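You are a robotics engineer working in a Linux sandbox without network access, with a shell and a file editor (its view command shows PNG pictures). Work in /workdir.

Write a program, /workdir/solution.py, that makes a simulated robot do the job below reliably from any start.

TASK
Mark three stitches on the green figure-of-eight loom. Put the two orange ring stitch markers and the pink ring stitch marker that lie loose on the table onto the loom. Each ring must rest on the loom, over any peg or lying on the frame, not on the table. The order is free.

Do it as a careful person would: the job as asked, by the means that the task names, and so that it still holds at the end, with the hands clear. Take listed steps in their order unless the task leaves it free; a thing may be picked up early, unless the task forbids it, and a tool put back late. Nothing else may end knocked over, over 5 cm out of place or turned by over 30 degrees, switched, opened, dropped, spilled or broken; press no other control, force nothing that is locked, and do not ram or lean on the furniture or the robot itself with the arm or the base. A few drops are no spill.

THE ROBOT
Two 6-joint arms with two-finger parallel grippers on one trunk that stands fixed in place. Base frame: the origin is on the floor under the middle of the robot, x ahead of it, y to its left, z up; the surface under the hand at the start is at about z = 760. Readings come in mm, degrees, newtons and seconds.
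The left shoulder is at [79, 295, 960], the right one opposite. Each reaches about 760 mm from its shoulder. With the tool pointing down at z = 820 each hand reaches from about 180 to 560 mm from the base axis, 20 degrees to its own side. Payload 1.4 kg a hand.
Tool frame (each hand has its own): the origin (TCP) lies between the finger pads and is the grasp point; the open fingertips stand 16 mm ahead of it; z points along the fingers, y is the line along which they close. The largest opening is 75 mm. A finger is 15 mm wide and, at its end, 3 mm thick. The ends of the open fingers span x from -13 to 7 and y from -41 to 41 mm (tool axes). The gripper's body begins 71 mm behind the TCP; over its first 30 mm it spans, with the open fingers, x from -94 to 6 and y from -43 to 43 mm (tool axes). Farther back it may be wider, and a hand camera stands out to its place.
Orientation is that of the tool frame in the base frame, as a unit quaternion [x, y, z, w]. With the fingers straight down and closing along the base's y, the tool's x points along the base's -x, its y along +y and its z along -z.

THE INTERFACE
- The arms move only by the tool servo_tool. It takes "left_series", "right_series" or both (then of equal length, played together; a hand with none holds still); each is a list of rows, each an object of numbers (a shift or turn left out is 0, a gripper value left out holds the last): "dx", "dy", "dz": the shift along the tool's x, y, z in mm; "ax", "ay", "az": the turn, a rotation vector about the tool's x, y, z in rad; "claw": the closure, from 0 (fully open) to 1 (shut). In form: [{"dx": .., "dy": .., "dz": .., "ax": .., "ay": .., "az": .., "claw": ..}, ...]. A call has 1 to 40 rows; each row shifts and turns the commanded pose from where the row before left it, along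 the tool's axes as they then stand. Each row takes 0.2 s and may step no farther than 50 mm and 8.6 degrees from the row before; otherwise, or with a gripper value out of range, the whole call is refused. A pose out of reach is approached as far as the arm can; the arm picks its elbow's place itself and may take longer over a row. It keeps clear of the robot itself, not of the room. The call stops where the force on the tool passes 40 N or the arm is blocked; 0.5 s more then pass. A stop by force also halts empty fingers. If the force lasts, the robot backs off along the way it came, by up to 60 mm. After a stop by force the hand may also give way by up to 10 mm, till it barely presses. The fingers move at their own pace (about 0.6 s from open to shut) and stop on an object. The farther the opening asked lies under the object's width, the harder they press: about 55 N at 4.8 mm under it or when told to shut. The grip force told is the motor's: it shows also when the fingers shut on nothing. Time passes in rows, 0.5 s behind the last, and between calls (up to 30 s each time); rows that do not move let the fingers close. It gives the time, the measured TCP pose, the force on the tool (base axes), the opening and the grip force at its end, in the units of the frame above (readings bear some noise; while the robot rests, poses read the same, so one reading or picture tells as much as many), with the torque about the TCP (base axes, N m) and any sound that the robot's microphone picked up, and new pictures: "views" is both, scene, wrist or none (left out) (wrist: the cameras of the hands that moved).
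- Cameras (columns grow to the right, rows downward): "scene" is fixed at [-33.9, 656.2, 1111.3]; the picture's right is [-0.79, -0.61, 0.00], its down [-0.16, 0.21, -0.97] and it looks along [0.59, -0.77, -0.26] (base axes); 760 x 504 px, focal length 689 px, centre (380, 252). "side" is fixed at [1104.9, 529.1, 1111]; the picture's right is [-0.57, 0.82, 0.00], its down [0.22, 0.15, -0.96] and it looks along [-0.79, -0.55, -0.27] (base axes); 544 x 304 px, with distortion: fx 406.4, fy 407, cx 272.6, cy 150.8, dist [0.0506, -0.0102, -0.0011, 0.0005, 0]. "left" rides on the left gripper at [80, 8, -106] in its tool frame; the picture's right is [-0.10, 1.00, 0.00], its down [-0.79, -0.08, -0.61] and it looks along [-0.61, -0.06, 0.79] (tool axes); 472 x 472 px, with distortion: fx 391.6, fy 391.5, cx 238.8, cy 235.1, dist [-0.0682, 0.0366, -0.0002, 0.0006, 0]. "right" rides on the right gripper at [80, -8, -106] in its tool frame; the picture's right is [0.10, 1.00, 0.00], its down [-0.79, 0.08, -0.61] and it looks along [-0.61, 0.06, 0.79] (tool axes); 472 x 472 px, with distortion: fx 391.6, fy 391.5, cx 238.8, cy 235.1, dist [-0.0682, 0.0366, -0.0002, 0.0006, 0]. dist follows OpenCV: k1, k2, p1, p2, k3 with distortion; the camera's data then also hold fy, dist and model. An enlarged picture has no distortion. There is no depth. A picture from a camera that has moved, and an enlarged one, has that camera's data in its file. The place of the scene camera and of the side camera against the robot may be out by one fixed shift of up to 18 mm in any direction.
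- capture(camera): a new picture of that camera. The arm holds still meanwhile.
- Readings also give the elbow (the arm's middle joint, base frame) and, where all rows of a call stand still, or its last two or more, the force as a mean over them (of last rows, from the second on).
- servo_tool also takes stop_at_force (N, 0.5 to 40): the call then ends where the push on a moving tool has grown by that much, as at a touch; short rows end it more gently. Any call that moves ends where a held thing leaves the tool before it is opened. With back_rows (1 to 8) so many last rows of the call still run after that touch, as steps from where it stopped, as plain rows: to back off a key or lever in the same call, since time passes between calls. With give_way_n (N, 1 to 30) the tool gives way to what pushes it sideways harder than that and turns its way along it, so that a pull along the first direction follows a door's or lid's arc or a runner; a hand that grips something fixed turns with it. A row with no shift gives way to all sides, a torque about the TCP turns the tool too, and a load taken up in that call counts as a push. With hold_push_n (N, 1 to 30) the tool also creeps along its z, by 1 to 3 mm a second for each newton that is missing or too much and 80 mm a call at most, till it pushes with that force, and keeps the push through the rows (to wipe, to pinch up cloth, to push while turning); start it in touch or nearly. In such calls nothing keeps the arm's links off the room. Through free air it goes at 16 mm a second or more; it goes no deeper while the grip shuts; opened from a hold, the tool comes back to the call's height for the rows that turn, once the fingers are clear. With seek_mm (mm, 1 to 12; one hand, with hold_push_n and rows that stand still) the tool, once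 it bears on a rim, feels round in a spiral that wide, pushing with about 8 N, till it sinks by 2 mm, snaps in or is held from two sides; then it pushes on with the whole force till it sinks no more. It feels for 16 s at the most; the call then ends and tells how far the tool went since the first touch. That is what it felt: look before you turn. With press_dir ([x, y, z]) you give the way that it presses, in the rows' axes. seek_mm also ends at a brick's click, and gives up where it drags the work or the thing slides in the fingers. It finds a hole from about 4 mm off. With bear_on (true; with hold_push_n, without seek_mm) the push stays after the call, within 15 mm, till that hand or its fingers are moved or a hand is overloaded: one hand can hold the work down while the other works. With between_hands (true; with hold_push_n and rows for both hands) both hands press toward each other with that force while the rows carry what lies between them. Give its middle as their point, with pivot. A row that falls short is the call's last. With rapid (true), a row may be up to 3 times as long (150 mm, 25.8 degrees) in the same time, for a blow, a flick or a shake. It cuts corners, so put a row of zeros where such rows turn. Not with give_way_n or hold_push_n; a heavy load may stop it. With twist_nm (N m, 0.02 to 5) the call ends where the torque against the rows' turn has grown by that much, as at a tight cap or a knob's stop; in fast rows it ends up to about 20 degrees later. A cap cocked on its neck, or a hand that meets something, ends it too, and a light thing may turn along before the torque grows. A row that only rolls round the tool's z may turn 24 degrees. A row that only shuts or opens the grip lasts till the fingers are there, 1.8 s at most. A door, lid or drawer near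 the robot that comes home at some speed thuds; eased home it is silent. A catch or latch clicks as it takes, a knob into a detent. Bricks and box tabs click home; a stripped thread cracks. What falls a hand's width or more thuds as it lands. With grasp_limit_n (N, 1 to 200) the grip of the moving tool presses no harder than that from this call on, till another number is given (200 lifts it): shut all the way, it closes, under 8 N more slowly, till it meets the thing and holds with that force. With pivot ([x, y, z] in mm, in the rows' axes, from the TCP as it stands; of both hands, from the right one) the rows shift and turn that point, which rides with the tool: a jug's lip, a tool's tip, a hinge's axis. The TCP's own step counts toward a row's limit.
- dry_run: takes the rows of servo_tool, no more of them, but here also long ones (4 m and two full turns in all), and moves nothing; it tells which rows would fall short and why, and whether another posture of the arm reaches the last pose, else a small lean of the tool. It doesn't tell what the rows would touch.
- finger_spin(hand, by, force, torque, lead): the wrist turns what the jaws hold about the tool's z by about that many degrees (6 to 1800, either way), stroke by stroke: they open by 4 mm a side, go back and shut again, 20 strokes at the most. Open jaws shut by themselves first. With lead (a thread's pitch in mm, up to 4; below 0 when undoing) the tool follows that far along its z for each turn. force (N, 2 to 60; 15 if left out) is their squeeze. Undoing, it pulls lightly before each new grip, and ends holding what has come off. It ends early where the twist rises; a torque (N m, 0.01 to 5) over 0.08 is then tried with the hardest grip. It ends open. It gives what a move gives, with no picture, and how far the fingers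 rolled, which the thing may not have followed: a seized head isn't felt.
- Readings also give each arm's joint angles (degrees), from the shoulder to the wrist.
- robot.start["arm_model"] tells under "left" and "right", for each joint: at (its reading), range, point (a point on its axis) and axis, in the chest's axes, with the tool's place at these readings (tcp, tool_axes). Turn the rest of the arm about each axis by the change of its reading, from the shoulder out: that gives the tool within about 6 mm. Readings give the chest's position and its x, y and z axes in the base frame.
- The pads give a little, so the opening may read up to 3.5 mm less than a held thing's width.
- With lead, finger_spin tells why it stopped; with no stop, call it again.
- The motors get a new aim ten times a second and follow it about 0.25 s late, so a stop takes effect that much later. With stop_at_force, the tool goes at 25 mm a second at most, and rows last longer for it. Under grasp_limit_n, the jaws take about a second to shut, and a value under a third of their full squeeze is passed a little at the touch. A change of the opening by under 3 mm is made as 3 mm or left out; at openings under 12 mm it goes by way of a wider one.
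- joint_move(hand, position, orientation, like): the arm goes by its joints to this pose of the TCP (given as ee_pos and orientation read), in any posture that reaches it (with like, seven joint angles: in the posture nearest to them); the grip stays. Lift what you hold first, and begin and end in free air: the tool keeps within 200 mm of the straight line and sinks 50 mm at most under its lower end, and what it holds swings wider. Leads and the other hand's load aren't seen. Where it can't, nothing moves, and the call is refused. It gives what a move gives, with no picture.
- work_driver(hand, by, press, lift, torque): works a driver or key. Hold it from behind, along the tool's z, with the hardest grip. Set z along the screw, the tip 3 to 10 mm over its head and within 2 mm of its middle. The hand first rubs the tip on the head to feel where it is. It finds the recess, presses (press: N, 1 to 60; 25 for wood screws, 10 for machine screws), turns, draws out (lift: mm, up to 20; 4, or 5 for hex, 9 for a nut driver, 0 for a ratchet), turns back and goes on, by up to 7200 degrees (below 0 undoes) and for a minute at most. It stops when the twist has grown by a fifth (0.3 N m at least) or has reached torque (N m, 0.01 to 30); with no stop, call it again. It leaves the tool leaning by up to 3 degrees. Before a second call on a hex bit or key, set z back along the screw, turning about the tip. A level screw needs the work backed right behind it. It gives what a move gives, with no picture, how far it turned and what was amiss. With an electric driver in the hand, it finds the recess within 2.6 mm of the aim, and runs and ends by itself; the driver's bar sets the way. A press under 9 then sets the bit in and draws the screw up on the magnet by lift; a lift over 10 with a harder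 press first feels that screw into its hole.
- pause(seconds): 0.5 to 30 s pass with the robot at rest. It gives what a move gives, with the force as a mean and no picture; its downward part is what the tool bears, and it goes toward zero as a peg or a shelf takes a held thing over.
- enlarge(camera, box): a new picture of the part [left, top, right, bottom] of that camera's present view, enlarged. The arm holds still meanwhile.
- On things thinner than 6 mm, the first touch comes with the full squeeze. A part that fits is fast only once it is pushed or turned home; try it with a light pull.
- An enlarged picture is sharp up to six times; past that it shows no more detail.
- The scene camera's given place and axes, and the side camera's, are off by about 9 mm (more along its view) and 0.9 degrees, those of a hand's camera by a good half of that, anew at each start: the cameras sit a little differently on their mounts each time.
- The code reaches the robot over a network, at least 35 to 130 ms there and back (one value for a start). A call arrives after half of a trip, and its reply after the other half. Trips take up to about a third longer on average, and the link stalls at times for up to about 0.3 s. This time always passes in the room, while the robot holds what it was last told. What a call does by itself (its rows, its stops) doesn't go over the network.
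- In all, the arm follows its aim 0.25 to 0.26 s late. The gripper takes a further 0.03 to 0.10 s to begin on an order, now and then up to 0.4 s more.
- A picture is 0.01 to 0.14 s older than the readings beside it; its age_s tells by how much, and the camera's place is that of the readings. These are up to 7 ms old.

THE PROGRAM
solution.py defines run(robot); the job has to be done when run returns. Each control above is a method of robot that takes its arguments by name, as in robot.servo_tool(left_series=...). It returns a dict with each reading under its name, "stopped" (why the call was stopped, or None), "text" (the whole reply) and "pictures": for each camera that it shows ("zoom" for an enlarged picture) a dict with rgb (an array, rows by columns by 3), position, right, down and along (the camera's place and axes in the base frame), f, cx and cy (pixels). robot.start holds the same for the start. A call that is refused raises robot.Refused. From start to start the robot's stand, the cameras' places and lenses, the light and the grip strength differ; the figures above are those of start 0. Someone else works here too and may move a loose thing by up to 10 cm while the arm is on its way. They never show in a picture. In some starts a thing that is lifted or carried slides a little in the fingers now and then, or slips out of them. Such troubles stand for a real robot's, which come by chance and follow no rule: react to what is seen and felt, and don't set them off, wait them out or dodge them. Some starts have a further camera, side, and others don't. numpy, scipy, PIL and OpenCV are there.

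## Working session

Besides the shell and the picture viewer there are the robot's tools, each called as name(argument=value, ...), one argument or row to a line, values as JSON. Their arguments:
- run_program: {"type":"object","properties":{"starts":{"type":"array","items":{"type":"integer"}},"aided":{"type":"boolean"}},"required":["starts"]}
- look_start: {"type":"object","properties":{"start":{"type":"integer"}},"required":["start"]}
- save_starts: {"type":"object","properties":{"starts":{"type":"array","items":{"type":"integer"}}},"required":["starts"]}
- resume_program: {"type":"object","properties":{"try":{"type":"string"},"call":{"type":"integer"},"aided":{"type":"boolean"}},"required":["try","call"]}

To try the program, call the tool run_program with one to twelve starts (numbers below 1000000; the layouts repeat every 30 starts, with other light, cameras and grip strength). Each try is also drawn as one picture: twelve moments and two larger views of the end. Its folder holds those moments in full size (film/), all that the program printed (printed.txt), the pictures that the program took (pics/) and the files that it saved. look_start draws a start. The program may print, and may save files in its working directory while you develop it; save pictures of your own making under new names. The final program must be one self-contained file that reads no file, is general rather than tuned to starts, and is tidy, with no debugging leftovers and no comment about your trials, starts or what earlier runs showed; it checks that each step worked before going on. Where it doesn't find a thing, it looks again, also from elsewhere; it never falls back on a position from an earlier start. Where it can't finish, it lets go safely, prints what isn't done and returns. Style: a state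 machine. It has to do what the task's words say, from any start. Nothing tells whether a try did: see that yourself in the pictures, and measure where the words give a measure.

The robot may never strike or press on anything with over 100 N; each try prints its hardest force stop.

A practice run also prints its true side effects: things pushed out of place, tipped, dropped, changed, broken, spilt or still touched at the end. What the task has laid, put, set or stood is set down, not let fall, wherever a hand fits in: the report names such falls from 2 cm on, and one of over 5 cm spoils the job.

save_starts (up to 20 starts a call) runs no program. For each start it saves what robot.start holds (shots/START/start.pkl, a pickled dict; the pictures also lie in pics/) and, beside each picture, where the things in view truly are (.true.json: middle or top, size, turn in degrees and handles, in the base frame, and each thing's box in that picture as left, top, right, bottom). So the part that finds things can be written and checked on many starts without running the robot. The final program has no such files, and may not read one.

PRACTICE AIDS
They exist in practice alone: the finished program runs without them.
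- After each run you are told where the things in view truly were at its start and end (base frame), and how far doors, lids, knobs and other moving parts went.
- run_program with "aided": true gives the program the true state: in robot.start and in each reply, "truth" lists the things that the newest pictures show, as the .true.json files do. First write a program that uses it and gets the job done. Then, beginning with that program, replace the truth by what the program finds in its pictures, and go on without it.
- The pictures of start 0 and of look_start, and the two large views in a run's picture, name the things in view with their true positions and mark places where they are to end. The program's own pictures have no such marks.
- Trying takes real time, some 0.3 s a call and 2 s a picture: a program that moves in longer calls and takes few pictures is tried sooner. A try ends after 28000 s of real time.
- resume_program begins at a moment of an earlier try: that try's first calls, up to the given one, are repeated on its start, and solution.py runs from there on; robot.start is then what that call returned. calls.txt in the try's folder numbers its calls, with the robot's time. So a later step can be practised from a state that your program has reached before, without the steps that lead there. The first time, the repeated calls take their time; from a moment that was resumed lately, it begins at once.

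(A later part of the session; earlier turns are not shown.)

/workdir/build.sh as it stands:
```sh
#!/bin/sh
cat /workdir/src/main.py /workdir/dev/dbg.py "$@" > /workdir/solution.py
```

run_program(
  starts=[23,24,25,26,27,28,29,30,31,32],
)

```text
start 23: the program ran to its end; ended at 152 s after 140 calls; force stops 0; side effects: none; picture: runs/020_start23/film.png
truly, at the start (base frame, mm): ring stitch marker middle [456.0, 81.0, 761.0], turned -135.0 degrees; serpentine knitting loom middle [527.0, -28.0, 777.0], turned -155.0 degrees; ring stitch marker middle [392.0, 18.0, 761.0], turned -135.0 degrees; ring stitch marker middle [424.0, 50.0, 761.0], turned -135.0 degrees; oval stitch marker middle [404.0, -309.0, 761.0], turned -138.0 degrees; coil stitch marker middle [404.0, -310.0, 761.0], turned -135.0 degrees; ring stitch marker middle [361.0, -339.0, 761.0], turned -135.0 degrees; knitted swatch middle [340.0, -499.0, 765.0], its own corners [[334.0, -359.0, 765.0], [204.0, -493.0, 765.0], [344.0, -631.0, 765.0], [475.0, -497.0, 765.0]], 100% lying open
truly, at the end (base frame, mm): ring stitch marker middle [346.0, -79.0, 772.0], turned -135.0 degrees; serpentine knitting loom middle [527.0, -28.0, 777.0], turned -155.0 degrees; ring stitch marker middle [395.0, -33.0, 772.0], turned -126.0 degrees; ring stitch marker middle [368.0, -54.0, 772.0], turned -134.0 degrees; ring stitch marker middle [361.0, -339.0, 761.0], turned -135.0 degrees; knitted swatch middle [340.0, -499.0, 765.0], its own corners [[334.0, -359.0, 765.0], [204.0, -493.0, 765.0], [344.0, -631.0, 765.0], [475.0, -497.0, 765.0]], 100% lying open; coil stitch marker middle [404.0, -310.0, 761.0], turned -135.0 degrees; oval stitch marker middle [404.0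, -309.0, 761.0], turned -138.0 degrees; yarn scale middle [188.0, -661.0, 769.0], turned -135.0 degrees; spot key middle [556.0, -526.0, 773.0], slid to -0.0 (shut 0.0, open 1.0); lamp key middle [576.0, -516.0, 773.0], slid to -0.0 (shut 0.0, open 1.0); lamp remote middle [580.0, -513.0, 766.0], turned -154.0 degrees; coil stitch marker middle [427.0, -15.0, 772.0], turned -155.0 degrees
truly, parts that move: spot key slides from 0 (shut) to 1 (open) mm: -0 at the start, -0 to -0 on the way, -0 at the end; lamp key slides from 0 (shut) to 1 (open) mm: -0 at the start, -0 to -0 on the way, -0 at the end
0 on the loom, 3 to fetch
pink ring set down over a peg
1 on the loom, 2 to fetch
orange ring set down over a peg
2 on the loom, 1 to fetch
orange ring set down over a peg
3 on the loom, 0 to fetch
done: all three ring markers rest on the loom
calls 140 pics 73 t 152.0

start 24: the program ran to its end; ended at 198 s after 184 calls; force stops 0; side effects: none; picture: runs/020_start24/film.png
truly, at the start (base frame, mm): ring stitch marker middle [421.0, 46.0, 761.0], turned -135.0 degrees; serpentine knitting loom middle [491.0, -64.0, 777.0], turned -155.0 degrees; ring stitch marker middle [357.0, -18.0, 761.0], turned -135.0 degrees; ring stitch marker middle [389.0, 14.0, 761.0], turned -135.0 degrees; coil stitch marker middle [392.0, -51.0, 772.0], turned -155.0 degrees
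truly, at the end (base frame, mm): ring stitch marker middle [376.0, -60.0, 772.0], turned -131.0 degrees; serpentine knitting loom middle [491.0, -64.0, 777.0], turned -155.0 degrees; ring stitch marker middle [347.0, -80.0, 790.0], turned -137.0 degrees; ring stitch marker middle [360.0, -69.0, 772.0], turned -171.0 degrees; ring stitch marker middle [325.0, -375.0, 761.0], turned -135.0 degrees; coil stitch marker middle [369.0, -345.0, 761.0], turned -135.0 degrees; oval stitch marker middle [368.0, -345.0, 761.0], turned -138.0 degrees; knitted swatch middle [305.0, -535.0, 765.0], its own corners [[298.0, -395.0, 765.0], [168.0, -528.0, 765.0], [309.0, -666.0, 765.0], [439.0, -533.0, 765.0]], 100% lying open; lamp key middle [541.0, -552.0, 773.0], slid to -0.0 (shut 0.0, open 1.0); lamp remote middle [545.0, -549.0, 766.0], turned -155.0 degrees; yarn scale middle [152.0, -697.0, 769.0], turned -135.0 degrees; coil stitch marker middle [392.0, -51.0, 772.0], turned -155.0 degrees
truly, parts that move: lamp key slides from 0 (shut) to 1 (open) mm: -0 at the start, -0 to -0 on the way, -0 at the end
0 on the loom, 3 to fetch
the ring has left the fingers
0 on the loom, 3 to fetch
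the ring has left the fingers
0 on the loom, 3 to fetch
orange ring set down over a peg
1 on the loom, 2 to fetch
the ring has left the fingers
1 on the loom, 1 to fetch
orange ring set down over a peg
3 on the loom, 0 to fetch
done: all three ring markers rest on the loom
calls 184 pics 98 t 197.7

start 25: the program ran to its end; ended at 138 s after 131 calls; force stops 0; side effects: none; picture: runs/020_start25/film.png
truly, at the start (base frame, mm): ring stitch marker middle [456.0, 81.0, 761.0], turned -135.0 degrees; serpentine knitting loom middle [527.0, -29.0, 777.0], turned -155.0 degrees; ring stitch marker middle [392.0, 18.0, 761.0], turned -135.0 degrees; ring stitch marker middle [424.0, 49.0, 761.0], turned -135.0 degrees; coil stitch marker middle [427.0, -16.0, 772.0], turned -155.0 degrees; oval stitch marker middle [404.0, -309.0, 761.0], turned -138.0 degrees; coil stitch marker middle [404.0, -310.0, 761.0], turned -135.0 degrees; ring stitch marker middle [361.0, -339.0, 761.0], turned -135.0 degrees; knitted swatch middle [340.0, -499.0, 765.0], its own corners [[334.0, -359.0, 765.0], [203.0, -493.0, 765.0], [344.0, -631.0, 765.0], [475.0, -497.0, 765.0]], 100% lying open
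truly, at the end (base frame, mm): ring stitch marker middle [411.0, -24.0, 772.0], turned -131.0 degrees; serpentine knitting loom middle [527.0, -29.0, 777.0], turned -155.0 degrees; ring stitch marker middle [395.0, -33.0, 772.0], turned -126.0 degrees; ring stitch marker middle [381.0, -42.0, 772.0], turned -132.0 degrees; ring stitch marker middle [361.0, -339.0, 761.0], turned -135.0 degrees; knitted swatch middle [340.0, -499.0, 765.0], its own corners [[334.0, -359.0, 765.0], [203.0, -493.0, 765.0], [344.0, -631.0, 765.0], [475.0, -497.0, 765.0]], 100% lying open; coil stitch marker middle [404.0, -310.0, 761.0], turned -135.0 degrees; oval stitch marker middle [404.0, -309.0, 761.0], turned -138.0 degrees; yarn scale middle [187.0, -661.0, 769.0], turned -135.0 degrees; spot key middle [556.0, -526.0, 773.0], slid to -0.0 (shut 0.0, open 1.0); lamp key middle [576.0, -516.0, 773.0], slid to -0.0 (shut 0.0, open 1.0); lamp remote middle [580.0, -513.0, 766.0], turned -155.0 degrees; coil stitch marker middle [427.0, -16.0, 772.0], turned -155.0 degrees
truly, parts that move: spot key slides from 0 (shut) to 1 (open) mm: -0 at the start, -0 to -0 on the way, -0 at the end; lamp key slides from 0 (shut) to 1 (open) mm: -0 at the start, -0 to -0 on the way, -0 at the end
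0 on the loom, 3 to fetch
pink ring set down over a peg
1 on the loom, 2 to fetch
orange ring set down over a peg
2 on the loom, 1 to fetch
orange ring set down over a peg
3 on the loom, 0 to fetch
done: all three ring markers rest on the loom
calls 131 pics 66 t 138.2

start 26: the program ran to its end; ended at 146 s after 136 calls; force stops 0; side effects: none; picture: runs/020_start26/film.png
truly, at the start (base frame, mm): ring stitch marker middle [421.0, 46.0, 761.0], turned -135.0 degrees; serpentine knitting loom middle [491.0, -64.0, 777.0], turned -155.0 degrees; ring stitch marker middle [357.0, -18.0, 761.0], turned -135.0 degrees; ring stitch marker middle [389.0, 14.0, 761.0], turned -135.0 degrees; coil stitch marker middle [392.0, -51.0, 772.0], turned -155.0 degrees; oval stitch marker middle [368.0, -345.0, 761.0], turned -138.0 degrees; coil stitch marker middle [369.0, -345.0, 761.0], turned -135.0 degrees; knitted swatch middle [305.0, -535.0, 765.0], its own corners [[298.0, -395.0, 765.0], [168.0, -528.0, 765.0], [309.0, -666.0, 765.0], [439.0, -533.0, 765.0]], 100% lying open
truly, at the end (base frame, mm): ring stitch marker middle [322.0, -100.0, 772.0], turned -135.0 degrees; serpentine knitting loom middle [491.0, -64.0, 777.0], turned -155.0 degrees; ring stitch marker middle [376.0, -60.0, 772.0], turned -134.0 degrees; ring stitch marker middle [347.0, -79.0, 772.0], turned -133.0 degrees; ring stitch marker middle [325.0, -375.0, 761.0], turned -135.0 degrees; coil stitch marker middle [369.0, -345.0, 761.0], turned -135.0 degrees; oval stitch marker middle [368.0, -345.0, 761.0], turned -138.0 degrees; knitted swatch middle [305.0, -535.0, 765.0], its own corners [[298.0, -395.0, 765.0], [168.0, -528.0, 765.0], [309.0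, -666.0, 765.0], [439.0, -533.0, 765.0]], 100% lying open; spot key middle [521.0, -561.0, 773.0], slid to -0.0 (shut 0.0, open 1.0); lamp key middle [541.0, -552.0, 773.0], slid to -0.0 (shut 0.0, open 1.0); lamp remote middle [545.0, -549.0, 766.0], turned -155.0 degrees; yarn scale middle [152.0, -697.0, 769.0], turned -135.0 degrees; coil stitch marker middle [392.0, -51.0, 772.0], turned -155.0 degrees
truly, parts that move: spot key slides from 0 (shut) to 1 (open) mm: -0 at the start, -0 to -0 on the way, -0 at the end; lamp key slides from 0 (shut) to 1 (open) mm: -0 at the start, -0 to -0 on the way, -0 at the end
0 on the loom, 3 to fetch
pink ring set down over a peg
1 on the loom, 2 to fetch
orange ring set down over a peg
2 on the loom, 1 to fetch
orange ring set down over a peg
3 on the loom, 0 to fetch
done: all three ring markers rest on the loom
calls 136 pics 71 t 146.2

start 27: the program ran to its end; ended at 238 s after 222 calls; force stops 0; side effects: none; picture: runs/020_start27/film.png
truly, at the start (base frame, mm): ring stitch marker middle [456.0, 81.0, 761.0], turned -135.0 degrees; serpentine knitting loom middle [527.0, -28.0, 777.0], turned -155.0 degrees; ring stitch marker middle [392.0, 18.0, 761.0], turned -135.0 degrees; ring stitch marker middle [424.0, 50.0, 761.0], turned -135.0 degrees; coil stitch marker middle [427.0, -15.0, 772.0], turned -155.0 degrees; oval stitch marker middle [404.0, -309.0, 761.0], turned -138.0 degrees; knitted swatch middle [340.0, -499.0, 765.0], its own corners [[334.0, -359.0, 765.0], [204.0, -493.0, 765.0], [344.0, -631.0, 765.0], [475.0, -497.0, 765.0]], 100% lying open
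truly, at the end (base frame, mm): ring stitch marker middle [401.0, -51.0, 772.0], turned -24.0 degrees; serpentine knitting loom middle [532.0, -41.0, 777.0], turned -152.0 degrees; ring stitch marker middle [417.0, -42.0, 772.0], turned -127.0 degrees; ring stitch marker middle [389.0, -63.0, 772.0], turned -119.0 degrees; ring stitch marker middle [361.0, -339.0, 761.0], turned -135.0 degrees; knitted swatch middle [340.0, -499.0, 765.0], its own corners [[334.0, -359.0, 765.0], [204.0, -493.0, 765.0], [344.0, -631.0, 765.0], [475.0, -497.0, 765.0]], 100% lying open; coil stitch marker middle [404.0, -310.0, 761.0], turned -135.0 degrees; oval stitch marker middle [404.0, -309.0, 761.0], turned -138.0 degrees; yarn scale middle [188.0, -661.0, 769.0], turned -135.0 degrees; spot key middle [556.0, -526.0, 773.0], slid to -0.0 (shut 0.0, open 1.0); lamp key middle [576.0, -516.0, 773.0], slid to -0.0 (shut 0.0, open 1.0); lamp remote middle [580.0, -513.0, 766.0], turned -154.0 degrees; coil stitch marker middle [432.0, -33.0, 772.0], turned -167.0 degrees
truly, parts that move: spot key slides from 0 (shut) to 1 (open) mm: -0 at the start, -0 to -0 on the way, -0 at the end; lamp key slides from 0 (shut) to 1 (open) mm: -0 at the start, -0 to -0 on the way, -0 at the end
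0 on the loom, 3 to fetch
pink ring set down over a peg
1 on the loom, 2 to fetch
orange ring set down over a peg
2 on the loom, 1 to fetch
the ring has left the fingers
2 on the loom, 1 to fetch
easing the loom away from a ring
2 on the loom, 1 to fetch
the ring has left the fingers
2 on the loom, 1 to fetch
easing the loom away from a ring
2 on the loom, 1 to fetch
orange ring set down over a peg
3 on the loom, 0 to fetch
done: all three ring markers rest on the loom
calls 222 pics 111 t 237.7

start 28: the program ran to its end; ended at 177 s after 155 calls; force stops 0; side effects: none; picture: runs/020_start28/film.png
truly, at the start (base frame, mm): ring stitch marker middle [456.0, 81.0, 761.0], turned -135.0 degrees; serpentine knitting loom middle [527.0, -29.0, 777.0], turned -155.0 degrees; ring stitch marker middle [392.0, 18.0, 761.0], turned -135.0 degrees; ring stitch marker middle [424.0, 49.0, 761.0], turned -135.0 degrees; coil stitch marker middle [427.0, -16.0, 772.0], turned -155.0 degrees; knitted swatch middle [340.0, -499.0, 765.0], its own corners [[334.0, -359.0, 765.0], [203.0, -493.0, 765.0], [344.0, -631.0, 765.0], [475.0, -497.0, 765.0]], 100% lying open
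truly, at the end (base frame, mm): ring stitch marker middle [397.0, -34.0, 772.0], turned 116.0 degrees; serpentine knitting loom middle [527.0, -29.0, 777.0], turned -155.0 degrees; ring stitch marker middle [410.0, -24.0, 772.0], turned -129.0 degrees; ring stitch marker middle [381.0, -43.0, 772.0], turned -117.0 degrees; ring stitch marker middle [361.0, -339.0, 761.0], turned -135.0 degrees; knitted swatch middle [340.0, -499.0, 765.0], its own corners [[334.0, -359.0, 765.0], [203.0, -493.0, 765.0], [344.0, -631.0, 765.0], [475.0, -497.0, 765.0]], 100% lying open; coil stitch marker middle [404.0, -310.0, 761.0], turned -135.0 degrees; oval stitch marker middle [404.0, -309.0, 761.0], turned -138.0 degrees; yarn scale middle [187.0, -661.0, 769.0], turned -135.0 degrees; spot key middle [556.0, -526.0, 773.0], slid to -0.0 (shut 0.0, open 1.0); lamp key middle [576.0, -516.0, 773.0], slid to -0.0 (shut 0.0, open 1.0); lamp remote middle [580.0, -513.0, 766.0], turned -155.0 degrees; coil stitch marker middle [427.0, -16.0, 772.0], turned -155.0 degrees
truly, parts that move: spot key slides from 0 (shut) to 1 (open) mm: -0 at the start, -0 to -0 on the way, -0 at the end; lamp key slides from 0 (shut) to 1 (open) mm: -0 at the start, -0 to -0 on the way, -0 at the end
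0 on the loom, 3 to fetch
pink ring set down over a peg
1 on the loom, 2 to fetch
orange ring set down over a peg
2 on the loom, 1 to fetch
the ring has left the fingers
2 on the loom, 1 to fetch
orange ring set down over a peg
3 on the loom, 0 to fetch
done: all three ring markers rest on the loom
calls 155 pics 77 t 177.0

start 29: the program ran to its end; ended at 133 s after 127 calls; force stops 0; side effects: none; picture: runs/020_start29/film.png
truly, at the start (base frame, mm): ring stitch marker middle [456.0, 81.0, 761.0], turned -135.0 degrees; serpentine knitting loom middle [527.0, -29.0, 777.0], turned -155.0 degrees; ring stitch marker middle [392.0, 18.0, 761.0], turned -135.0 degrees; ring stitch marker middle [424.0, 49.0, 761.0], turned -135.0 degrees; coil stitch marker middle [427.0, -16.0, 772.0], turned -155.0 degrees; knitted swatch middle [340.0, -499.0, 765.0], its own corners [[334.0, -359.0, 765.0], [203.0, -493.0, 765.0], [344.0, -631.0, 765.0], [475.0, -497.0, 765.0]], 100% lying open
truly, at the end (base frame, mm): ring stitch marker middle [394.0, -32.0, 772.0], turned -124.0 degrees; serpentine knitting loom middle [527.0, -29.0, 777.0], turned -155.0 degrees; ring stitch marker middle [382.0, -44.0, 772.0], turned -115.0 degrees; ring stitch marker middle [411.0, -24.0, 772.0], turned -131.0 degrees; ring stitch marker middle [361.0, -339.0, 761.0], turned -135.0 degrees; knitted swatch middle [340.0, -499.0, 765.0], its own corners [[334.0, -359.0, 765.0], [203.0, -493.0, 765.0], [344.0, -631.0, 765.0], [475.0, -497.0, 765.0]], 100% lying open; oval stitch marker middle [404.0, -309.0, 761.0], turned -138.0 degrees; yarn scale middle [187.0, -661.0, 769.0], turned -135.0 degrees; spot key middle [556.0, -526.0, 773.0],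 slid to -0.0 (shut 0.0, open 1.0); lamp key middle [576.0, -516.0, 773.0], slid to -0.0 (shut 0.0, open 1.0); lamp remote middle [580.0, -513.0, 766.0], turned -155.0 degrees; coil stitch marker middle [427.0, -16.0, 772.0], turned -155.0 degrees
truly, parts that move: spot key slides from 0 (shut) to 1 (open) mm: -0 at the start, -0 to -0 on the way, -0 at the end; lamp key slides from 0 (shut) to 1 (open) mm: -0 at the start, -0 to -0 on the way, -0 at the end
0 on the loom, 3 to fetch
pink ring set down over a peg
1 on the loom, 2 to fetch
orange ring set down over a peg
2 on the loom, 1 to fetch
orange ring set down over a peg
3 on the loom, 0 to fetch
done: all three ring markers rest on the loom
calls 127 pics 64 t 132.9

start 30: the program ran to its end; ended at 143 s after 127 calls; force stops 0; side effects: none; picture: runs/020_start30/film.png
truly, at the start (base frame, mm): ring stitch marker middle [421.0, 117.0, 761.0], turned -135.0 degrees; serpentine knitting loom middle [491.0, 7.0, 777.0], turned -155.0 degrees; ring stitch marker middle [357.0, 53.0, 761.0], turned -135.0 degrees; ring stitch marker middle [389.0, 85.0, 761.0], turned -135.0 degrees; coil stitch marker middle [392.0, 20.0, 772.0], turned -155.0 degrees; knitted swatch middle [305.0, -464.0, 765.0], its own corners [[298.0, -324.0, 765.0], [168.0, -457.0, 765.0], [309.0, -596.0, 765.0], [439.0, -462.0, 765.0]], 100% lying open
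truly, at the end (base frame, mm): ring stitch marker middle [362.0, 1.0, 772.0], turned -123.0 degrees; serpentine knitting loom middle [491.0, 7.0, 777.0], turned -155.0 degrees; ring stitch marker middle [376.0, 11.0, 772.0], turned -131.0 degrees; ring stitch marker middle [347.0, -9.0, 772.0], turned -135.0 degrees; knitted swatch middle [305.0, -464.0, 765.0], its own corners [[298.0, -324.0, 765.0], [168.0, -457.0, 765.0], [309.0, -596.0, 765.0], [439.0, -462.0, 765.0]], 100% lying open; ring stitch marker middle [325.0, -304.0, 761.0], turned -135.0 degrees; coil stitch marker middle [369.0, -275.0, 761.0], turned -135.0 degrees; oval stitch marker middle [368.0, -274.0, 761.0], turned -138.0 degrees; yarn scale middle [152.0, -626.0, 769.0], turned -135.0 degrees; spot key middle [521.0, -491.0, 773.0], slid to -0.0 (shut 0.0, open 1.0); lamp key middle [541.0, -481.0, 773.0], slid to -0.0 (shut 0.0, open 1.0); lamp remote middle [545.0, -478.0, 766.0], turned -155.0 degrees; yarn cake middle [315.0, -753.0, 788.0], turned 100.0 degrees; coil stitch marker middle [392.0, 20.0, 772.0], turned -155.0 degrees
truly, parts that move: spot key slides from 0 (shut) to 1 (open) mm: -0 at the start, -0 to -0 on the way, -0 at the end; lamp key slides from 0 (shut) to 1 (open) mm: -0 at the start, -0 to -0 on the way, -0 at the end
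0 on the loom, 3 to fetch
pink ring set down over a peg
1 on the loom, 2 to fetch
orange ring set down over a peg
2 on the loom, 1 to fetch
orange ring set down over a peg
3 on the loom, 0 to fetch
done: all three ring markers rest on the loom
calls 127 pics 64 t 143.4

start 31: the program ran to its end; ended at 145 s after 132 calls; force stops 0; side effects: none; picture: runs/020_start31/film.png
truly, at the start (base frame, mm): ring stitch marker middle [421.0, 46.0, 761.0], turned -135.0 degrees; serpentine knitting loom middle [491.0, -64.0, 777.0], turned -155.0 degrees; ring stitch marker middle [357.0, -18.0, 761.0], turned -135.0 degrees; ring stitch marker middle [389.0, 14.0, 761.0], turned -135.0 degrees; coil stitch marker middle [392.0, -51.0, 772.0], turned -155.0 degrees; oval stitch marker middle [369.0, -345.0, 761.0], turned -138.0 degrees
truly, at the end (base frame, mm): ring stitch marker middle [358.0, -70.0, 772.0], turned -38.0 degrees; serpentine knitting loom middle [491.0, -64.0, 777.0], turned -155.0 degrees; ring stitch marker middle [375.0, -60.0, 772.0], turned -126.0 degrees; ring stitch marker middle [345.0, -80.0, 772.0], turned -94.0 degrees; ring stitch marker middle [325.0, -375.0, 761.0], turned -135.0 degrees; coil stitch marker middle [369.0, -345.0, 761.0], turned -135.0 degrees; oval stitch marker middle [369.0, -345.0, 761.0], turned -138.0 degrees; knitted swatch middle [305.0, -535.0, 765.0], its own corners [[298.0, -394.0, 765.0], [168.0, -528.0, 765.0], [309.0, -666.0, 765.0], [439.0, -533.0, 765.0]], 100% lying open; spot key middle [521.0, -561.0, 773.0], slid to -0.0 (shut 0.0, open 1.0); lamp key middle [541.0, -552.0, 773.0], slid to -0.0 (shut 0.0, open 1.0); lamp remote middle [545.0, -549.0, 766.0],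 turned -154.0 degrees; yarn scale middle [152.0, -696.0, 769.0], turned -135.0 degrees; coil stitch marker middle [392.0, -51.0, 772.0], turned -155.0 degrees
truly, parts that move: spot key slides from 0 (shut) to 1 (open) mm: -0 at the start, -0 to -0 on the way, -0 at the end; lamp key slides from 0 (shut) to 1 (open) mm: -0 at the start, -0 to -0 on the way, -0 at the end
0 on the loom, 3 to fetch
pink ring set down over a peg
1 on the loom, 2 to fetch
orange ring set down over a peg
2 on the loom, 1 to fetch
orange ring set down over a peg
3 on the loom, 0 to fetch
done: all three ring markers rest on the loom
calls 132 pics 66 t 144.6

start 32: the program ran to its end; ended at 141 s after 129 calls; force stops 0; side effects: none; picture: runs/020_start32/film.png
truly, at the start (base frame, mm): ring stitch marker middle [456.0, 81.0, 761.0], turned -135.0 degrees; serpentine knitting loom middle [527.0, -29.0, 777.0], turned -155.0 degrees; ring stitch marker middle [392.0, 18.0, 761.0], turned -135.0 degrees; ring stitch marker middle [424.0, 49.0, 761.0], turned -135.0 degrees; coil stitch marker middle [427.0, -16.0, 772.0], turned -155.0 degrees
truly, at the end (base frame, mm): ring stitch marker middle [397.0, -33.0, 772.0], turned -128.0 degrees; serpentine knitting loom middle [527.0, -29.0, 777.0], turned -155.0 degrees; ring stitch marker middle [410.0, -22.0, 772.0], turned -128.0 degrees; ring stitch marker middle [383.0, -44.0, 772.0], turned -131.0 degrees; ring stitch marker middle [361.0, -339.0, 761.0], turned -135.0 degrees; knitted swatch middle [340.0, -499.0, 765.0], its own corners [[334.0, -359.0, 765.0], [203.0, -493.0, 765.0], [344.0, -631.0, 765.0], [475.0, -497.0, 765.0]], 100% lying open; coil stitch marker middle [404.0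, -310.0, 761.0], turned -135.0 degrees; oval stitch marker middle [404.0, -309.0, 761.0], turned -138.0 degrees; yarn scale middle [187.0, -661.0, 769.0], turned -135.0 degrees; spot key middle [556.0, -526.0, 773.0], slid to -0.0 (shut 0.0, open 1.0); lamp key middle [576.0, -516.0, 773.0], slid to -0.0 (shut 0.0, open 1.0); lamp remote middle [580.0, -513.0, 766.0], turned -155.0 degrees; coil stitch marker middle [427.0, -16.0, 772.0], turned -155.0 degrees
truly, parts that move: spot key slides from 0 (shut) to 1 (open) mm: -0 at the start, -0 to -0 on the way, -0 at the end; lamp key slides from 0 (shut) to 1 (open) mm: -0 at the start, -0 to -0 on the way, -0 at the end
0 on the loom, 3 to fetch
pink ring set down over a peg
1 on the loom, 2 to fetch
orange ring set down over a peg
2 on the loom, 1 to fetch
orange ring set down over a peg
3 on the loom, 0 to fetch
done: all three ring markers rest on the loom
calls 129 pics 65 t 140.6
```

```bash
cd /workdir && grep -n -E "^[a-z_]+ call|>>|#[0-9]+ ring|no ring|peg \[" runs/020_start24/trace.txt | cut -c1-200 | sed -n 60,175p
```

```text
106:lift call 81 table 760.2 lean [-1.34 -1.06  0.  ]
108:   #43 ring [369.54 -16.13 801.62] rel [-0.58 -0.12  0.64] n [0.96 1.39] cover 0.74+0.00 orange green 0.00 0.00 
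109:carry call 83 table 760.2 lean [-1.34 -1.06  0.  ]
111:thread call 84 table 760.2 lean [-1.34 -1.06  0.  ]
112:      peg [362.48 -67.18 792.21] shift [-0.41  0.3   0.  ] off ring [-0.61 -0.26 10.81] 
114:      peg [362.96 -66.51 792.21] shift [0.48 0.67 0.  ] off ring [-0.64 -0.25  6.21] 
116:      peg [363.12 -66.3  792.21] shift [0.16 0.21 0.  ] off ring [-0.26  1.11  1.51] 
118:      peg [363.68 -65.72 792.21] shift [0.57 0.59 0.  ] off ring [-0.31  1.05 -2.69] 
119:lower call 91 table 760.2 lean [-1.34 -1.06  0.  ]
121:      peg [363.95 -65.9  792.21] shift [ 0.27 -0.18  0.  ] off ring [ -0.49  -0.31 -10.78] 
123:release call 94 table 760.2 lean [-1.34 -1.06  0.  ]
126:>> orange ring set down over a peg
127:begin_round call 96 table 760.2 lean [-1.34 -1.06  0.  ]
128:survey call 96 table 760.2 lean [-1.34 -1.06  0.  ]
131:   #50 ring [345.66  11.95 761.9 ] rel [-11.69  25.28 103.96] n [-0.48  0.35] cover 1.00+0.00 pink green 0.00 0.00 
132:   #51 ring [428.45  45.58 760.67] rel [-100.     17.26  105.35] n [-0.36  0.33] cover 1.00+0.00 orange green 0.00 0.00 
133:   #52 ring [360.63 -65.46 772.65] rel [ 11.27 -50.13  92.38] n [0.54 3.22] cover 0.88+0.11 orange green 0.82 0.71 
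134:survey call 102 table 759.8 lean [-1.   -1.26  0.  ]
135:>> 1 on the loom, 2 to fetch
136:plan call 102 table 759.8 lean [-1.   -1.26  0.  ]
138:approach call 102 table 759.8 lean [-1.   -1.26  0.  ]
141:   #53 ring [343.33  11.41 761.26] rel [ 4.05  0.92 48.54] n [-0.61  0.41] cover 1.00+0.00 pink green 0.00 0.00 
143:   #54 ring [341.75  10.1  760.7 ] rel [ 1.86 -1.65 16.72] n [-0.14 -0.  ] cover 1.00+0.00 pink green 0.00 0.00 
145:   #55 ring [341.51   9.35 760.85] rel [2.24 0.15 7.39] n [-0.09 -0.27] cover 1.00+0.00 pink green 0.00 0.00 
147:   #56 ring [341.56   9.28 760.77] rel [0.3  0.67 2.24] n [ 0.36 -0.35] cover 1.00+0.00 pink green 0.00 0.00 
148:grasp call 111 table 760.1 lean [-1.25 -1.16  0.  ]
150:   #57 ring [341.64   9.28 760.58] rel [0.14 0.52 0.36] n [ 0.37 -0.13] cover 1.00+0.00 pink green 0.00 0.00 
152:lift call 114 table 760.1 lean [-1.25 -1.16  0.  ]
154:   #58 ring [341.42  11.07 803.41] rel [-0.35 -0.09  0.53] n [0.33 0.04] cover 0.74+0.00 pink green 0.00 0.00 
155:carry call 116 table 760.1 lean [-1.25 -1.16  0.  ]
158:thread call 117 table 760.1 lean [-1.25 -1.16  0.  ]
159:note_slip call 118 table 760.1 lean [-1.25 -1.16  0.  ]
160:>> the ring has left the fingers
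161:recover call 118 table 760.1 lean [-1.25 -1.16  0.  ]
164:begin_round call 120 table 760.1 lean [-1.25 -1.16  0.  ]
165:survey call 120 table 760.1 lean [-1.25 -1.16  0.  ]
168:   #61 ring [361.94 -66.17 774.26] rel [ -2.1  -21.52  91.02] n [-0.4   3.14] cover 0.82+0.11 orange green 1.00 0.69 
169:   #62 ring [429.85  45.02 761.03] rel [-118.32   37.38  104.24] n [-0.04  0.19] cover 1.00+0.00 orange green 0.00 0.00 
170:   #63 no ring near [362.69 -78.02 761.14] []
171:   #64 no ring near [356.7  -71.02 761.14] []
172:   #65 no ring near [359.69 -74.02 761.14] []
173:survey call 128 table 760.3 lean [-1.18 -1.14  0.  ]
175:   #67 ring [363.98 -68.98 774.7 ] rel [-38.27  18.3   90.87] n [ 2.3  -0.34] cover 0.87+0.11 orange green 1.00 0.72 
176:   #68 no ring near [357.84 -91.56 761.14] []
177:   #69 no ring near [ 361.84 -100.56  761.14] []
178:   #70 no ring near [359.84 -95.56 761.14] []
179:   #71 no ring near [260.84 -33.56 761.14] []
180:survey call 135 table 760.3 lean [-1.18 -1.14  0.  ]
182:   #73 ring [432.6   43.59 762.73] rel [  4.17 125.42 101.64] n [-0.07  0.18] cover 1.00+0.00 orange green 0.00 0.00 
183:   #74 ring [365.13 -67.17 774.88] rel [-38.37   2.84  89.29] n [1.13 0.69] cover 0.86+0.12 orange green 0.98 0.78 
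184:   #75 no ring near [356.59 -90.73 762.81] []
185:   #76 no ring near [359.57 -94.7  762.81] []
186:   #77 no ring near [263.35 -31.09 762.81] []
187:survey call 142 table 761.9 lean [-1.07 -1.31  0.  ]
189:   #79 ring [423.65  47.85 760.51] rel [-26.73  -2.31 106.98] n [-0.79  0.23] cover 1.00+0.00 orange green 0.00 0.00 
190:   #80 ring [356.77 -63.15 772.3 ] rel [ -33.63 -131.61   94.64] n [1.22 1.13] cover 0.86+0.12 orange green 0.98 0.77 
191:survey call 146 table 759.5 lean [-1.07 -1.65  0.  ]
192:>> 1 on the loom, 1 to fetch
193:plan call 146 table 759.5 lean [-1.07 -1.65  0.  ]
195:approach call 146 table 759.5 lean [-1.07 -1.65  0.  ]
198:   #81 ring [422.62  48.99 760.04] rel [ 6.76  8.02 50.36] n [-0.57 -0.78] cover 1.00+0.00 orange green 0.00 0.00 
200:   #82 ring [421.15  47.32 760.47] rel [ 0.91 -0.71 18.22] n [0.06 0.31] cover 1.00+0.00 orange green 0.00 0.00 
202:   #83 ring [420.7   46.69 760.36] rel [ 0.61 -1.02  7.43] n [0.35 0.24] cover 1.00+0.00 orange green 0.00 0.00 
204:   #84 ring [420.41  46.2  760.33] rel [ 0.44 -1.12  2.29] n [ 0.35 -0.04] cover 1.00+0.00 orange green 0.00 0.00 
205:grasp call 155 table 759.6 lean [-1.22 -1.45  0.  ]
207:   #85 ring [420.4   46.22 759.99] rel [ 0.53 -0.83  0.14] n [0.39 0.06] cover 1.00+0.00 orange green 0.00 0.00 
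209:lift call 158 table 759.6 lean [-1.22 -1.45  0.  ]
211:   #86 ring [419.44  50.21 801.61] rel [-0.25 -0.13  0.91] n [ 0.81 -0.01] cover 0.81+0.00 orange green 0.00 0.00 
212:carry call 160 table 759.6 lean [-1.22 -1.45  0.  ]
214:thread call 161 table 759.6 lean [-1.22 -1.45  0.  ]
215:      peg [378.39 -57.56 791.55] shift [-0.4  1.6  0. ] off ring [-1.72  1.63 10.48] 
217:      peg [380.17 -56.67 791.55] shift [1.78 0.89 0.  ] off ring [-2.17  0.45  5.39] 
219:      peg [379.6  -56.46 791.55] shift [-0.58  0.22  0.  ] off ring [-0.27  0.77  7.08] 
221:      peg [379.36 -56.87 791.55] shift [-0.23 -0.42  0.  ] off ring [-0.31  1.36  5.58] 
223:      peg [379.4  -56.58 791.55] shift [0.04 0.29 0.  ] off ring [-0.56 -0.07 -0.62] 
225:      peg [379.15 -56.83 791.55] shift [-0.24 -0.25  0.  ] off ring [-0.23  0.59 -4.92] 
226:lower call 172 table 759.6 lean [-1.22 -1.45  0.  ]
228:      peg [379.01 -56.83 791.55] shift [-0.15  0.    0.  ] off ring [ -0.58  -0.49 -14.52] 
230:release call 175 table 759.6 lean [-1.22 -1.45  0.  ]
233:>> orange ring set down over a peg
234:begin_round call 177 table 759.6 lean [-1.22 -1.45  0.  ]
235:survey call 177 table 759.6 lean [-1.22 -1.45  0.  ]
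238:   #95 ring [363.34 -69.15 774.84] rel [-32.95  -4.37  89.02] n [0.82 3.33] cover 0.69+0.13 orange green 0.88 0.63 
239:   #96 ring [379.78 -61.61 774.49] rel [-51.03  -4.14  89.37] n [-49.57 -10.63] cover 0.73+0.27 orange green 1.00 0.74 
240:   #97 ring [350.9  -78.97 789.46] rel [-17.6   -8.2   74.38] n [ -3.25 -53.22] cover 0.58+0.09 pink green 0.28 0.41 
241:survey call 183 table 759.6 lean [-1.22 -1.45  0.  ]
242:>> 3 on the loom, 0 to fetch
243:finish call 183 table 759.6 lean [-1.22 -1.45  0.  ]
244:>> done: all three ring markers rest on the loom
```

View /workdir/runs/020_start24/film.png

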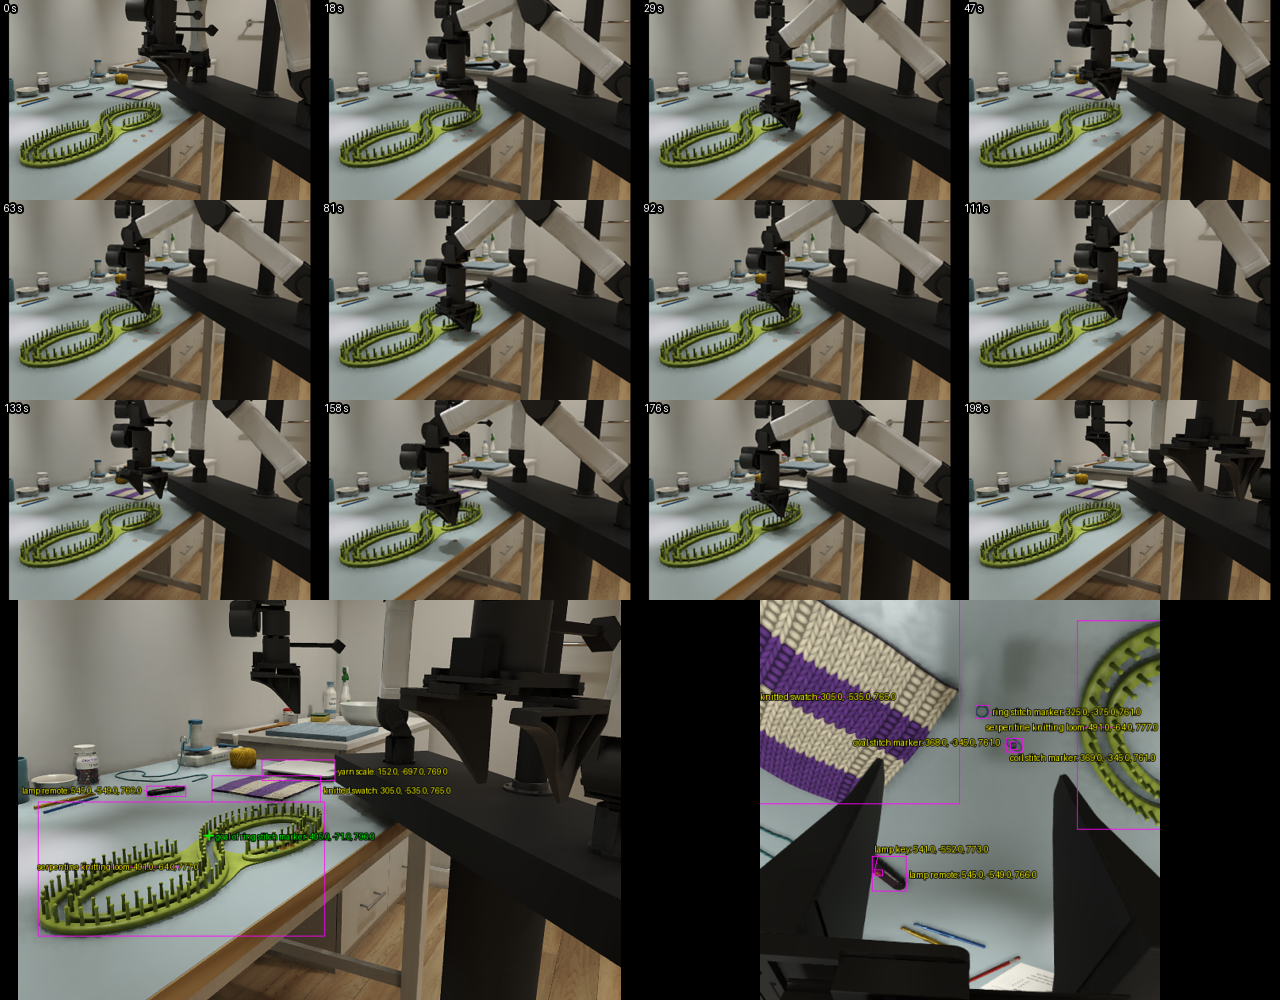

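```bash
cd /workdir && python dev/showmap.py 020_start24 4 330 60 63 66 68 72 75 94 97
```

```text
(no output)
```

View /workdir/view/a.png

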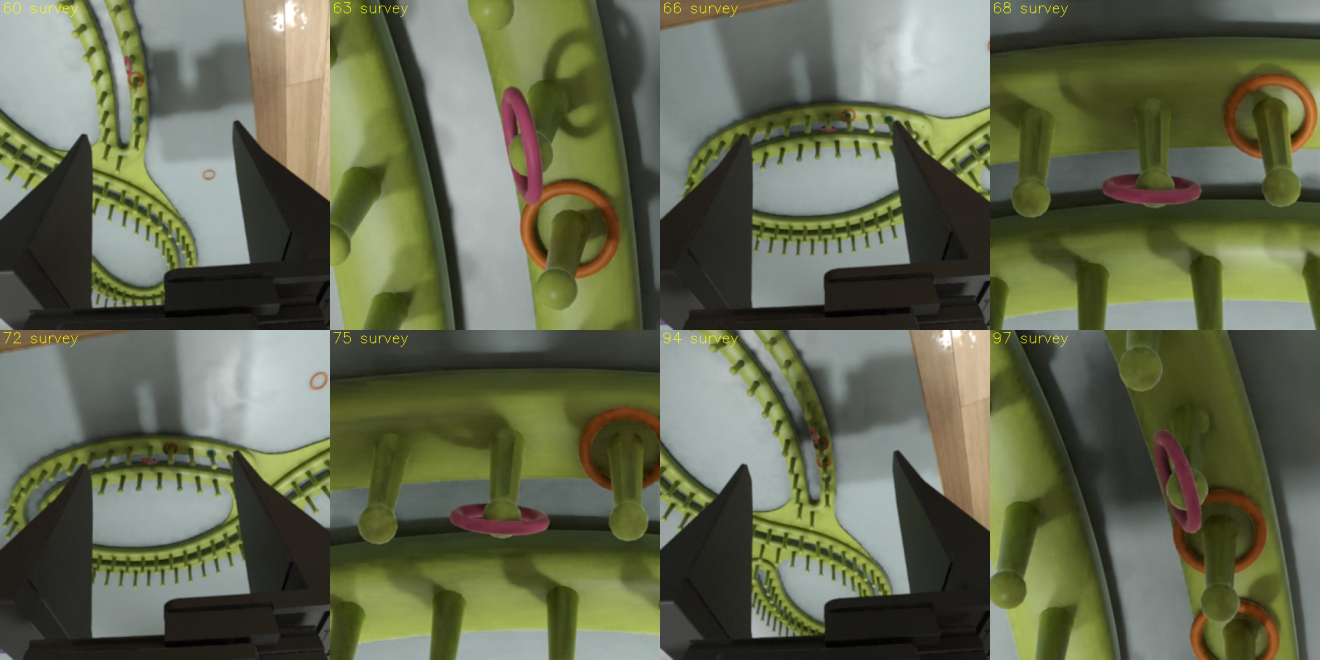

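```bash
cd /workdir && echo "GRIP_N = 30.0" > dev/g.py && ./build.sh dev/g.py && for r in 24 27 28; do echo == $r; grep -B7 "left the fingers" runs/020_start$r/trace.txt | grep -E "^(lift|carry|thread|lower)|move|grip" | cut -c1-170; done
```

```text
== 24
   move t=32.4 l to [358.97 -15.09 755.4 ] yaw 27 elb 78 err [-0.11 -1.3   6.19] tilt [-0.14 -0.31] F [3.5, -3.4, 4.4] gap 23.9 
   grip 0 -> 12.7 12.2
lift call 35 table 760.4 lean [-1.42 -0.84  0.  ]
   move t=36.5 l to [356.57 -13.97 803.4 ] yaw 28 elb 77 err [ 1.47 -0.43  1.5 ] tilt [ 0.14 -0.31] F [1.3, -0.4, -0.2] gap 0.0 STOP
   move t=60.0 l to [388.21  17.38 802.92] yaw 28 elb 74 err [0.73 0.68 0.32] tilt [ 0.14 -0.12] F [-0.6, 0.1, -1.6] gap 12.7 
carry call 59 table 759.9 lean [-1.23 -1.18  0.  ]
   move t=62.2 l to [362.13 -67.75 802.92] yaw 27 elb 56 err [-0.12  0.89  1.02] tilt [ 0.03 -0.19] F [0.1, 0.1, 0.0] gap 0.0 STOP
thread call 60 table 759.9 lean [-1.23 -1.18  0.  ]
   move t=122.1 l to [340.3   10.36 803.11] yaw 32 elb 88 err [0.77 0.61 0.83] tilt [-0.1 -0.1] F [-0.1, 0.4, -3.0] gap 12.7 
carry call 116 table 760.1 lean [-1.25 -1.16  0.  ]
   move t=125.3 l to [347.44 -76.88 803.11] yaw 31 elb 59 err [-0.6   0.33  0.56] tilt [-0.22  0.19] F [0.2, -0.7, 0.8] gap 0.0 STOP
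thread call 117 table 760.1 lean [-1.25 -1.16  0.  ]
== 27
   move t=109.5 l to [456.21  73.23 807.93] yaw 31 elb 70 err [0.93 0.88 0.19] tilt [0.2  0.01] F [0.4, 0.4, -1.8] gap 12.9 
carry call 109 table 764.9 lean [-1.79  3.93  0.  ]
   move t=111.9 l to [393.16 -47.13 807.93] yaw 30 elb 64 err [ 7.18  8.6  -0.24] tilt [ 0.09 -0.19] F [-0.2, 1.0, -0.6] gap 0.0 STOP
thread call 110 table 764.9 lean [-1.79  3.93  0.  ]
   move t=161.8 l to [430.23  -1.79 808.02] yaw 72 elb 77 err [-1.06 -0.    0.36] tilt [-0.07  0.02] F [-1.2, -0.1, -1.6] gap 12.6 
carry call 155 table 765.0 lean [-1.51  3.71  0.  ]
   move t=164.4 l to [396.84 -47.7  808.02] yaw 37 elb 64 err [5.35 5.27 0.91] tilt [ 0.19 -0.19] F [0.6, -0.4, 1.0] gap 0.0 STOP
thread call 156 table 765.0 lean [-1.51  3.71  0.  ]
== 28
   move t=120.1 l to [454.09  78.01 756.1 ] yaw 28 elb 74 err [-0.08  0.11  5.65] tilt [0.04 0.03] F [3.0, -0.6, 5.2] gap 23.8 
   grip 0 -> 12.5 11.8
lift call 111 table 761.1 lean [1.76 3.25 0.  ]
   move t=124.4 l to [451.64  80.26 804.1 ] yaw 28 elb 72 err [ 0.41 -0.18  0.46] tilt [ 0.23 -0.14] F [-0.7, 0.9, -0.2] gap 0.0 STOP
```

run_program(
  starts=[24,27,28],
)

```text
start 24: the program ran to its end; ended at 230 s after 226 calls; force stops 0; side effects: none; picture: runs/021_start24/film.png
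truly, at the start (base frame, mm): ring stitch marker middle [421.0, 46.0, 761.0], turned -135.0 degrees; serpentine knitting loom middle [491.0, -64.0, 777.0], turned -155.0 degrees; ring stitch marker middle [357.0, -18.0, 761.0], turned -135.0 degrees; ring stitch marker middle [389.0, 14.0, 761.0], turned -135.0 degrees; coil stitch marker middle [392.0, -51.0, 772.0], turned -155.0 degrees
truly, at the end (base frame, mm): ring stitch marker middle [317.0, -126.0, 772.0], turned -132.0 degrees; serpentine knitting loom middle [497.0, -71.0, 777.0], turned -153.0 degrees; ring stitch marker middle [369.0, -81.0, 772.0], turned -121.0 degrees; ring stitch marker middle [340.0, -101.0, 772.0], turned 8.0 degrees; ring stitch marker middle [325.0, -375.0, 761.0], turned -135.0 degrees; coil stitch marker middle [369.0, -345.0, 761.0], turned -135.0 degrees; oval stitch marker middle [368.0, -345.0, 761.0], turned -138.0 degrees; knitted swatch middle [305.0, -535.0, 765.0], its own corners [[298.0, -395.0, 765.0], [168.0, -528.0, 765.0], [309.0, -666.0, 765.0], [439.0, -533.0, 765.0]], 100% lying open; lamp key middle [541.0, -552.0, 773.0], slid to -0.0 (shut 0.0, open 1.0); lamp remote middle [545.0, -549.0, 766.0], turned -155.0 degrees; yarn scale middle [152.0, -697.0, 769.0], turned -135.0 degrees; coil stitch marker middle [397.0, -62.0, 772.0], turned -153.0 degrees
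truly, parts that move: lamp key slides from 0 (shut) to 1 (open) mm: -0 at the start, -0 to -0 on the way, -0 at the end
0 on the loom, 3 to fetch
pink ring set down over a peg
1 on the loom, 2 to fetch
the ring has left the fingers
1 on the loom, 2 to fetch
the ring has left the fingers
1 on the loom, 2 to fetch
the ring has left the fingers
1 on the loom, 2 to fetch
easing the loom away from a ring
1 on the loom, 2 to fetch
orange ring set down over a peg
2 on the loom, 1 to fetch
orange ring set down over a peg
3 on the loom, 0 to fetch
done: all three ring markers rest on the loom
calls 226 pics 111 t 230.4

start 27: the program ran to its end; ended at 310 s after 300 calls; force stops 0; side effects: none; picture: runs/021_start27/film.png
truly, at the start (base frame, mm): ring stitch marker middle [456.0, 81.0, 761.0], turned -135.0 degrees; serpentine knitting loom middle [527.0, -28.0, 777.0], turned -155.0 degrees; ring stitch marker middle [392.0, 18.0, 761.0], turned -135.0 degrees; ring stitch marker middle [424.0, 50.0, 761.0], turned -135.0 degrees; coil stitch marker middle [427.0, -15.0, 772.0], turned -155.0 degrees; oval stitch marker middle [404.0, -309.0, 761.0], turned -138.0 degrees; knitted swatch middle [340.0, -499.0, 765.0], its own corners [[334.0, -359.0, 765.0], [204.0, -493.0, 765.0], [344.0, -631.0, 765.0], [475.0, -497.0, 765.0]], 100% lying open
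truly, at the end (base frame, mm): ring stitch marker middle [377.0, -73.0, 772.0], turned -135.0 degrees; serpentine knitting loom middle [532.0, -40.0, 777.0], turned -152.0 degrees; ring stitch marker middle [417.0, -42.0, 772.0], turned -128.0 degrees; ring stitch marker middle [402.0, -51.0, 772.0], turned -133.0 degrees; ring stitch marker middle [361.0, -339.0, 761.0], turned -135.0 degrees; knitted swatch middle [340.0, -499.0, 765.0], its own corners [[334.0, -359.0, 765.0], [204.0, -493.0, 765.0], [344.0, -631.0, 765.0], [475.0, -497.0, 765.0]], 100% lying open; coil stitch marker middle [404.0, -310.0, 761.0], turned -135.0 degrees; oval stitch marker middle [404.0, -309.0, 761.0], turned -138.0 degrees; yarn scale middle [188.0, -661.0, 769.0], turned -135.0 degrees; spot key middle [556.0, -526.0, 773.0], slid to -0.0 (shut 0.0, open 1.0); lamp key middle [576.0, -516.0, 773.0], slid to -0.0 (shut 0.0, open 1.0); lamp remote middle [580.0, -513.0, 766.0], turned -154.0 degrees; coil stitch marker middle [432.0, -32.0, 772.0], turned -152.0 degrees
truly, parts that move: spot key slides from 0 (shut) to 1 (open) mm: -0 at the start, -0 to -0 on the way, -0 at the end; lamp key slides from 0 (shut) to 1 (open) mm: -0 at the start, -0 to -0 on the way, -0 at the end
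0 on the loom, 3 to fetch
the ring has left the fingers
0 on the loom, 3 to fetch
easing the loom away from a ring
0 on the loom, 3 to fetch
easing the loom away from a ring
0 on the loom, 3 to fetch
easing the loom away from a ring
0 on the loom, 3 to fetch
the ring is not to be seen where it was
0 on the loom, 3 to fetch
orange ring set down over a peg
1 on the loom, 2 to fetch
the ring is not to be seen where it was
1 on the loom, 2 to fetch
orange ring set down over a peg
2 on the loom, 1 to fetch
the ring is not to be seen where it was
2 on the loom, 1 to fetch
the ring is not to be seen where it was
2 on the loom, 1 to fetch
missed the ring: the fingers are 1.2 mm apart
2 on the loom, 1 to fetch
pink ring set down over a peg
3 on the loom, 0 to fetch
done: all three ring markers rest on the loom
calls 300 pics 152 t 310.5

start 28: the program ran to its end; ended at 162 s after 150 calls; force stops 0; side effects: none; picture: runs/021_start28/film.png
truly, at the start (base frame, mm): ring stitch marker middle [456.0, 81.0, 761.0], turned -135.0 degrees; serpentine knitting loom middle [527.0, -29.0, 777.0], turned -155.0 degrees; ring stitch marker middle [392.0, 18.0, 761.0], turned -135.0 degrees; ring stitch marker middle [424.0, 49.0, 761.0], turned -135.0 degrees; coil stitch marker middle [427.0, -16.0, 772.0], turned -155.0 degrees; knitted swatch middle [340.0, -499.0, 765.0], its own corners [[334.0, -359.0, 765.0], [203.0, -493.0, 765.0], [344.0, -631.0, 765.0], [475.0, -497.0, 765.0]], 100% lying open
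truly, at the end (base frame, mm): ring stitch marker middle [396.0, -34.0, 772.0], turned -132.0 degrees; serpentine knitting loom middle [527.0, -29.0, 777.0], turned -155.0 degrees; ring stitch marker middle [410.0, -26.0, 772.0], turned -17.0 degrees; ring stitch marker middle [382.0, -44.0, 772.0], turned -131.0 degrees; ring stitch marker middle [361.0, -339.0, 761.0], turned -135.0 degrees; knitted swatch middle [340.0, -499.0, 765.0], its own corners [[334.0, -359.0, 765.0], [203.0, -493.0, 765.0], [344.0, -631.0, 765.0], [475.0, -497.0, 765.0]], 100% lying open; coil stitch marker middle [404.0, -310.0, 761.0], turned -135.0 degrees; oval stitch marker middle [404.0, -309.0, 761.0], turned -138.0 degrees; yarn scale middle [187.0, -661.0, 769.0], turned -135.0 degrees; spot key middle [556.0, -526.0, 773.0], slid to -0.0 (shut 0.0, open 1.0); lamp key middle [576.0, -516.0, 773.0], slid to -0.0 (shut 0.0, open 1.0); lamp remote middle [580.0, -513.0, 766.0], turned -155.0 degrees; coil stitch marker middle [427.0, -16.0, 772.0], turned -155.0 degrees
truly, parts that move: spot key slides from 0 (shut) to 1 (open) mm: -0 at the start, -0 to -0 on the way, -0 at the end; lamp key slides from 0 (shut) to 1 (open) mm: -0 at the start, -0 to -0 on the way, -0 at the end
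0 on the loom, 3 to fetch
the ring has left the fingers
0 on the loom, 3 to fetch
pink ring set down over a peg
1 on the loom, 2 to fetch
orange ring set down over a peg
2 on the loom, 1 to fetch
orange ring set down over a peg
3 on the loom, 0 to fetch
done: all three ring markers rest on the loom
calls 150 pics 74 t 162.1
```

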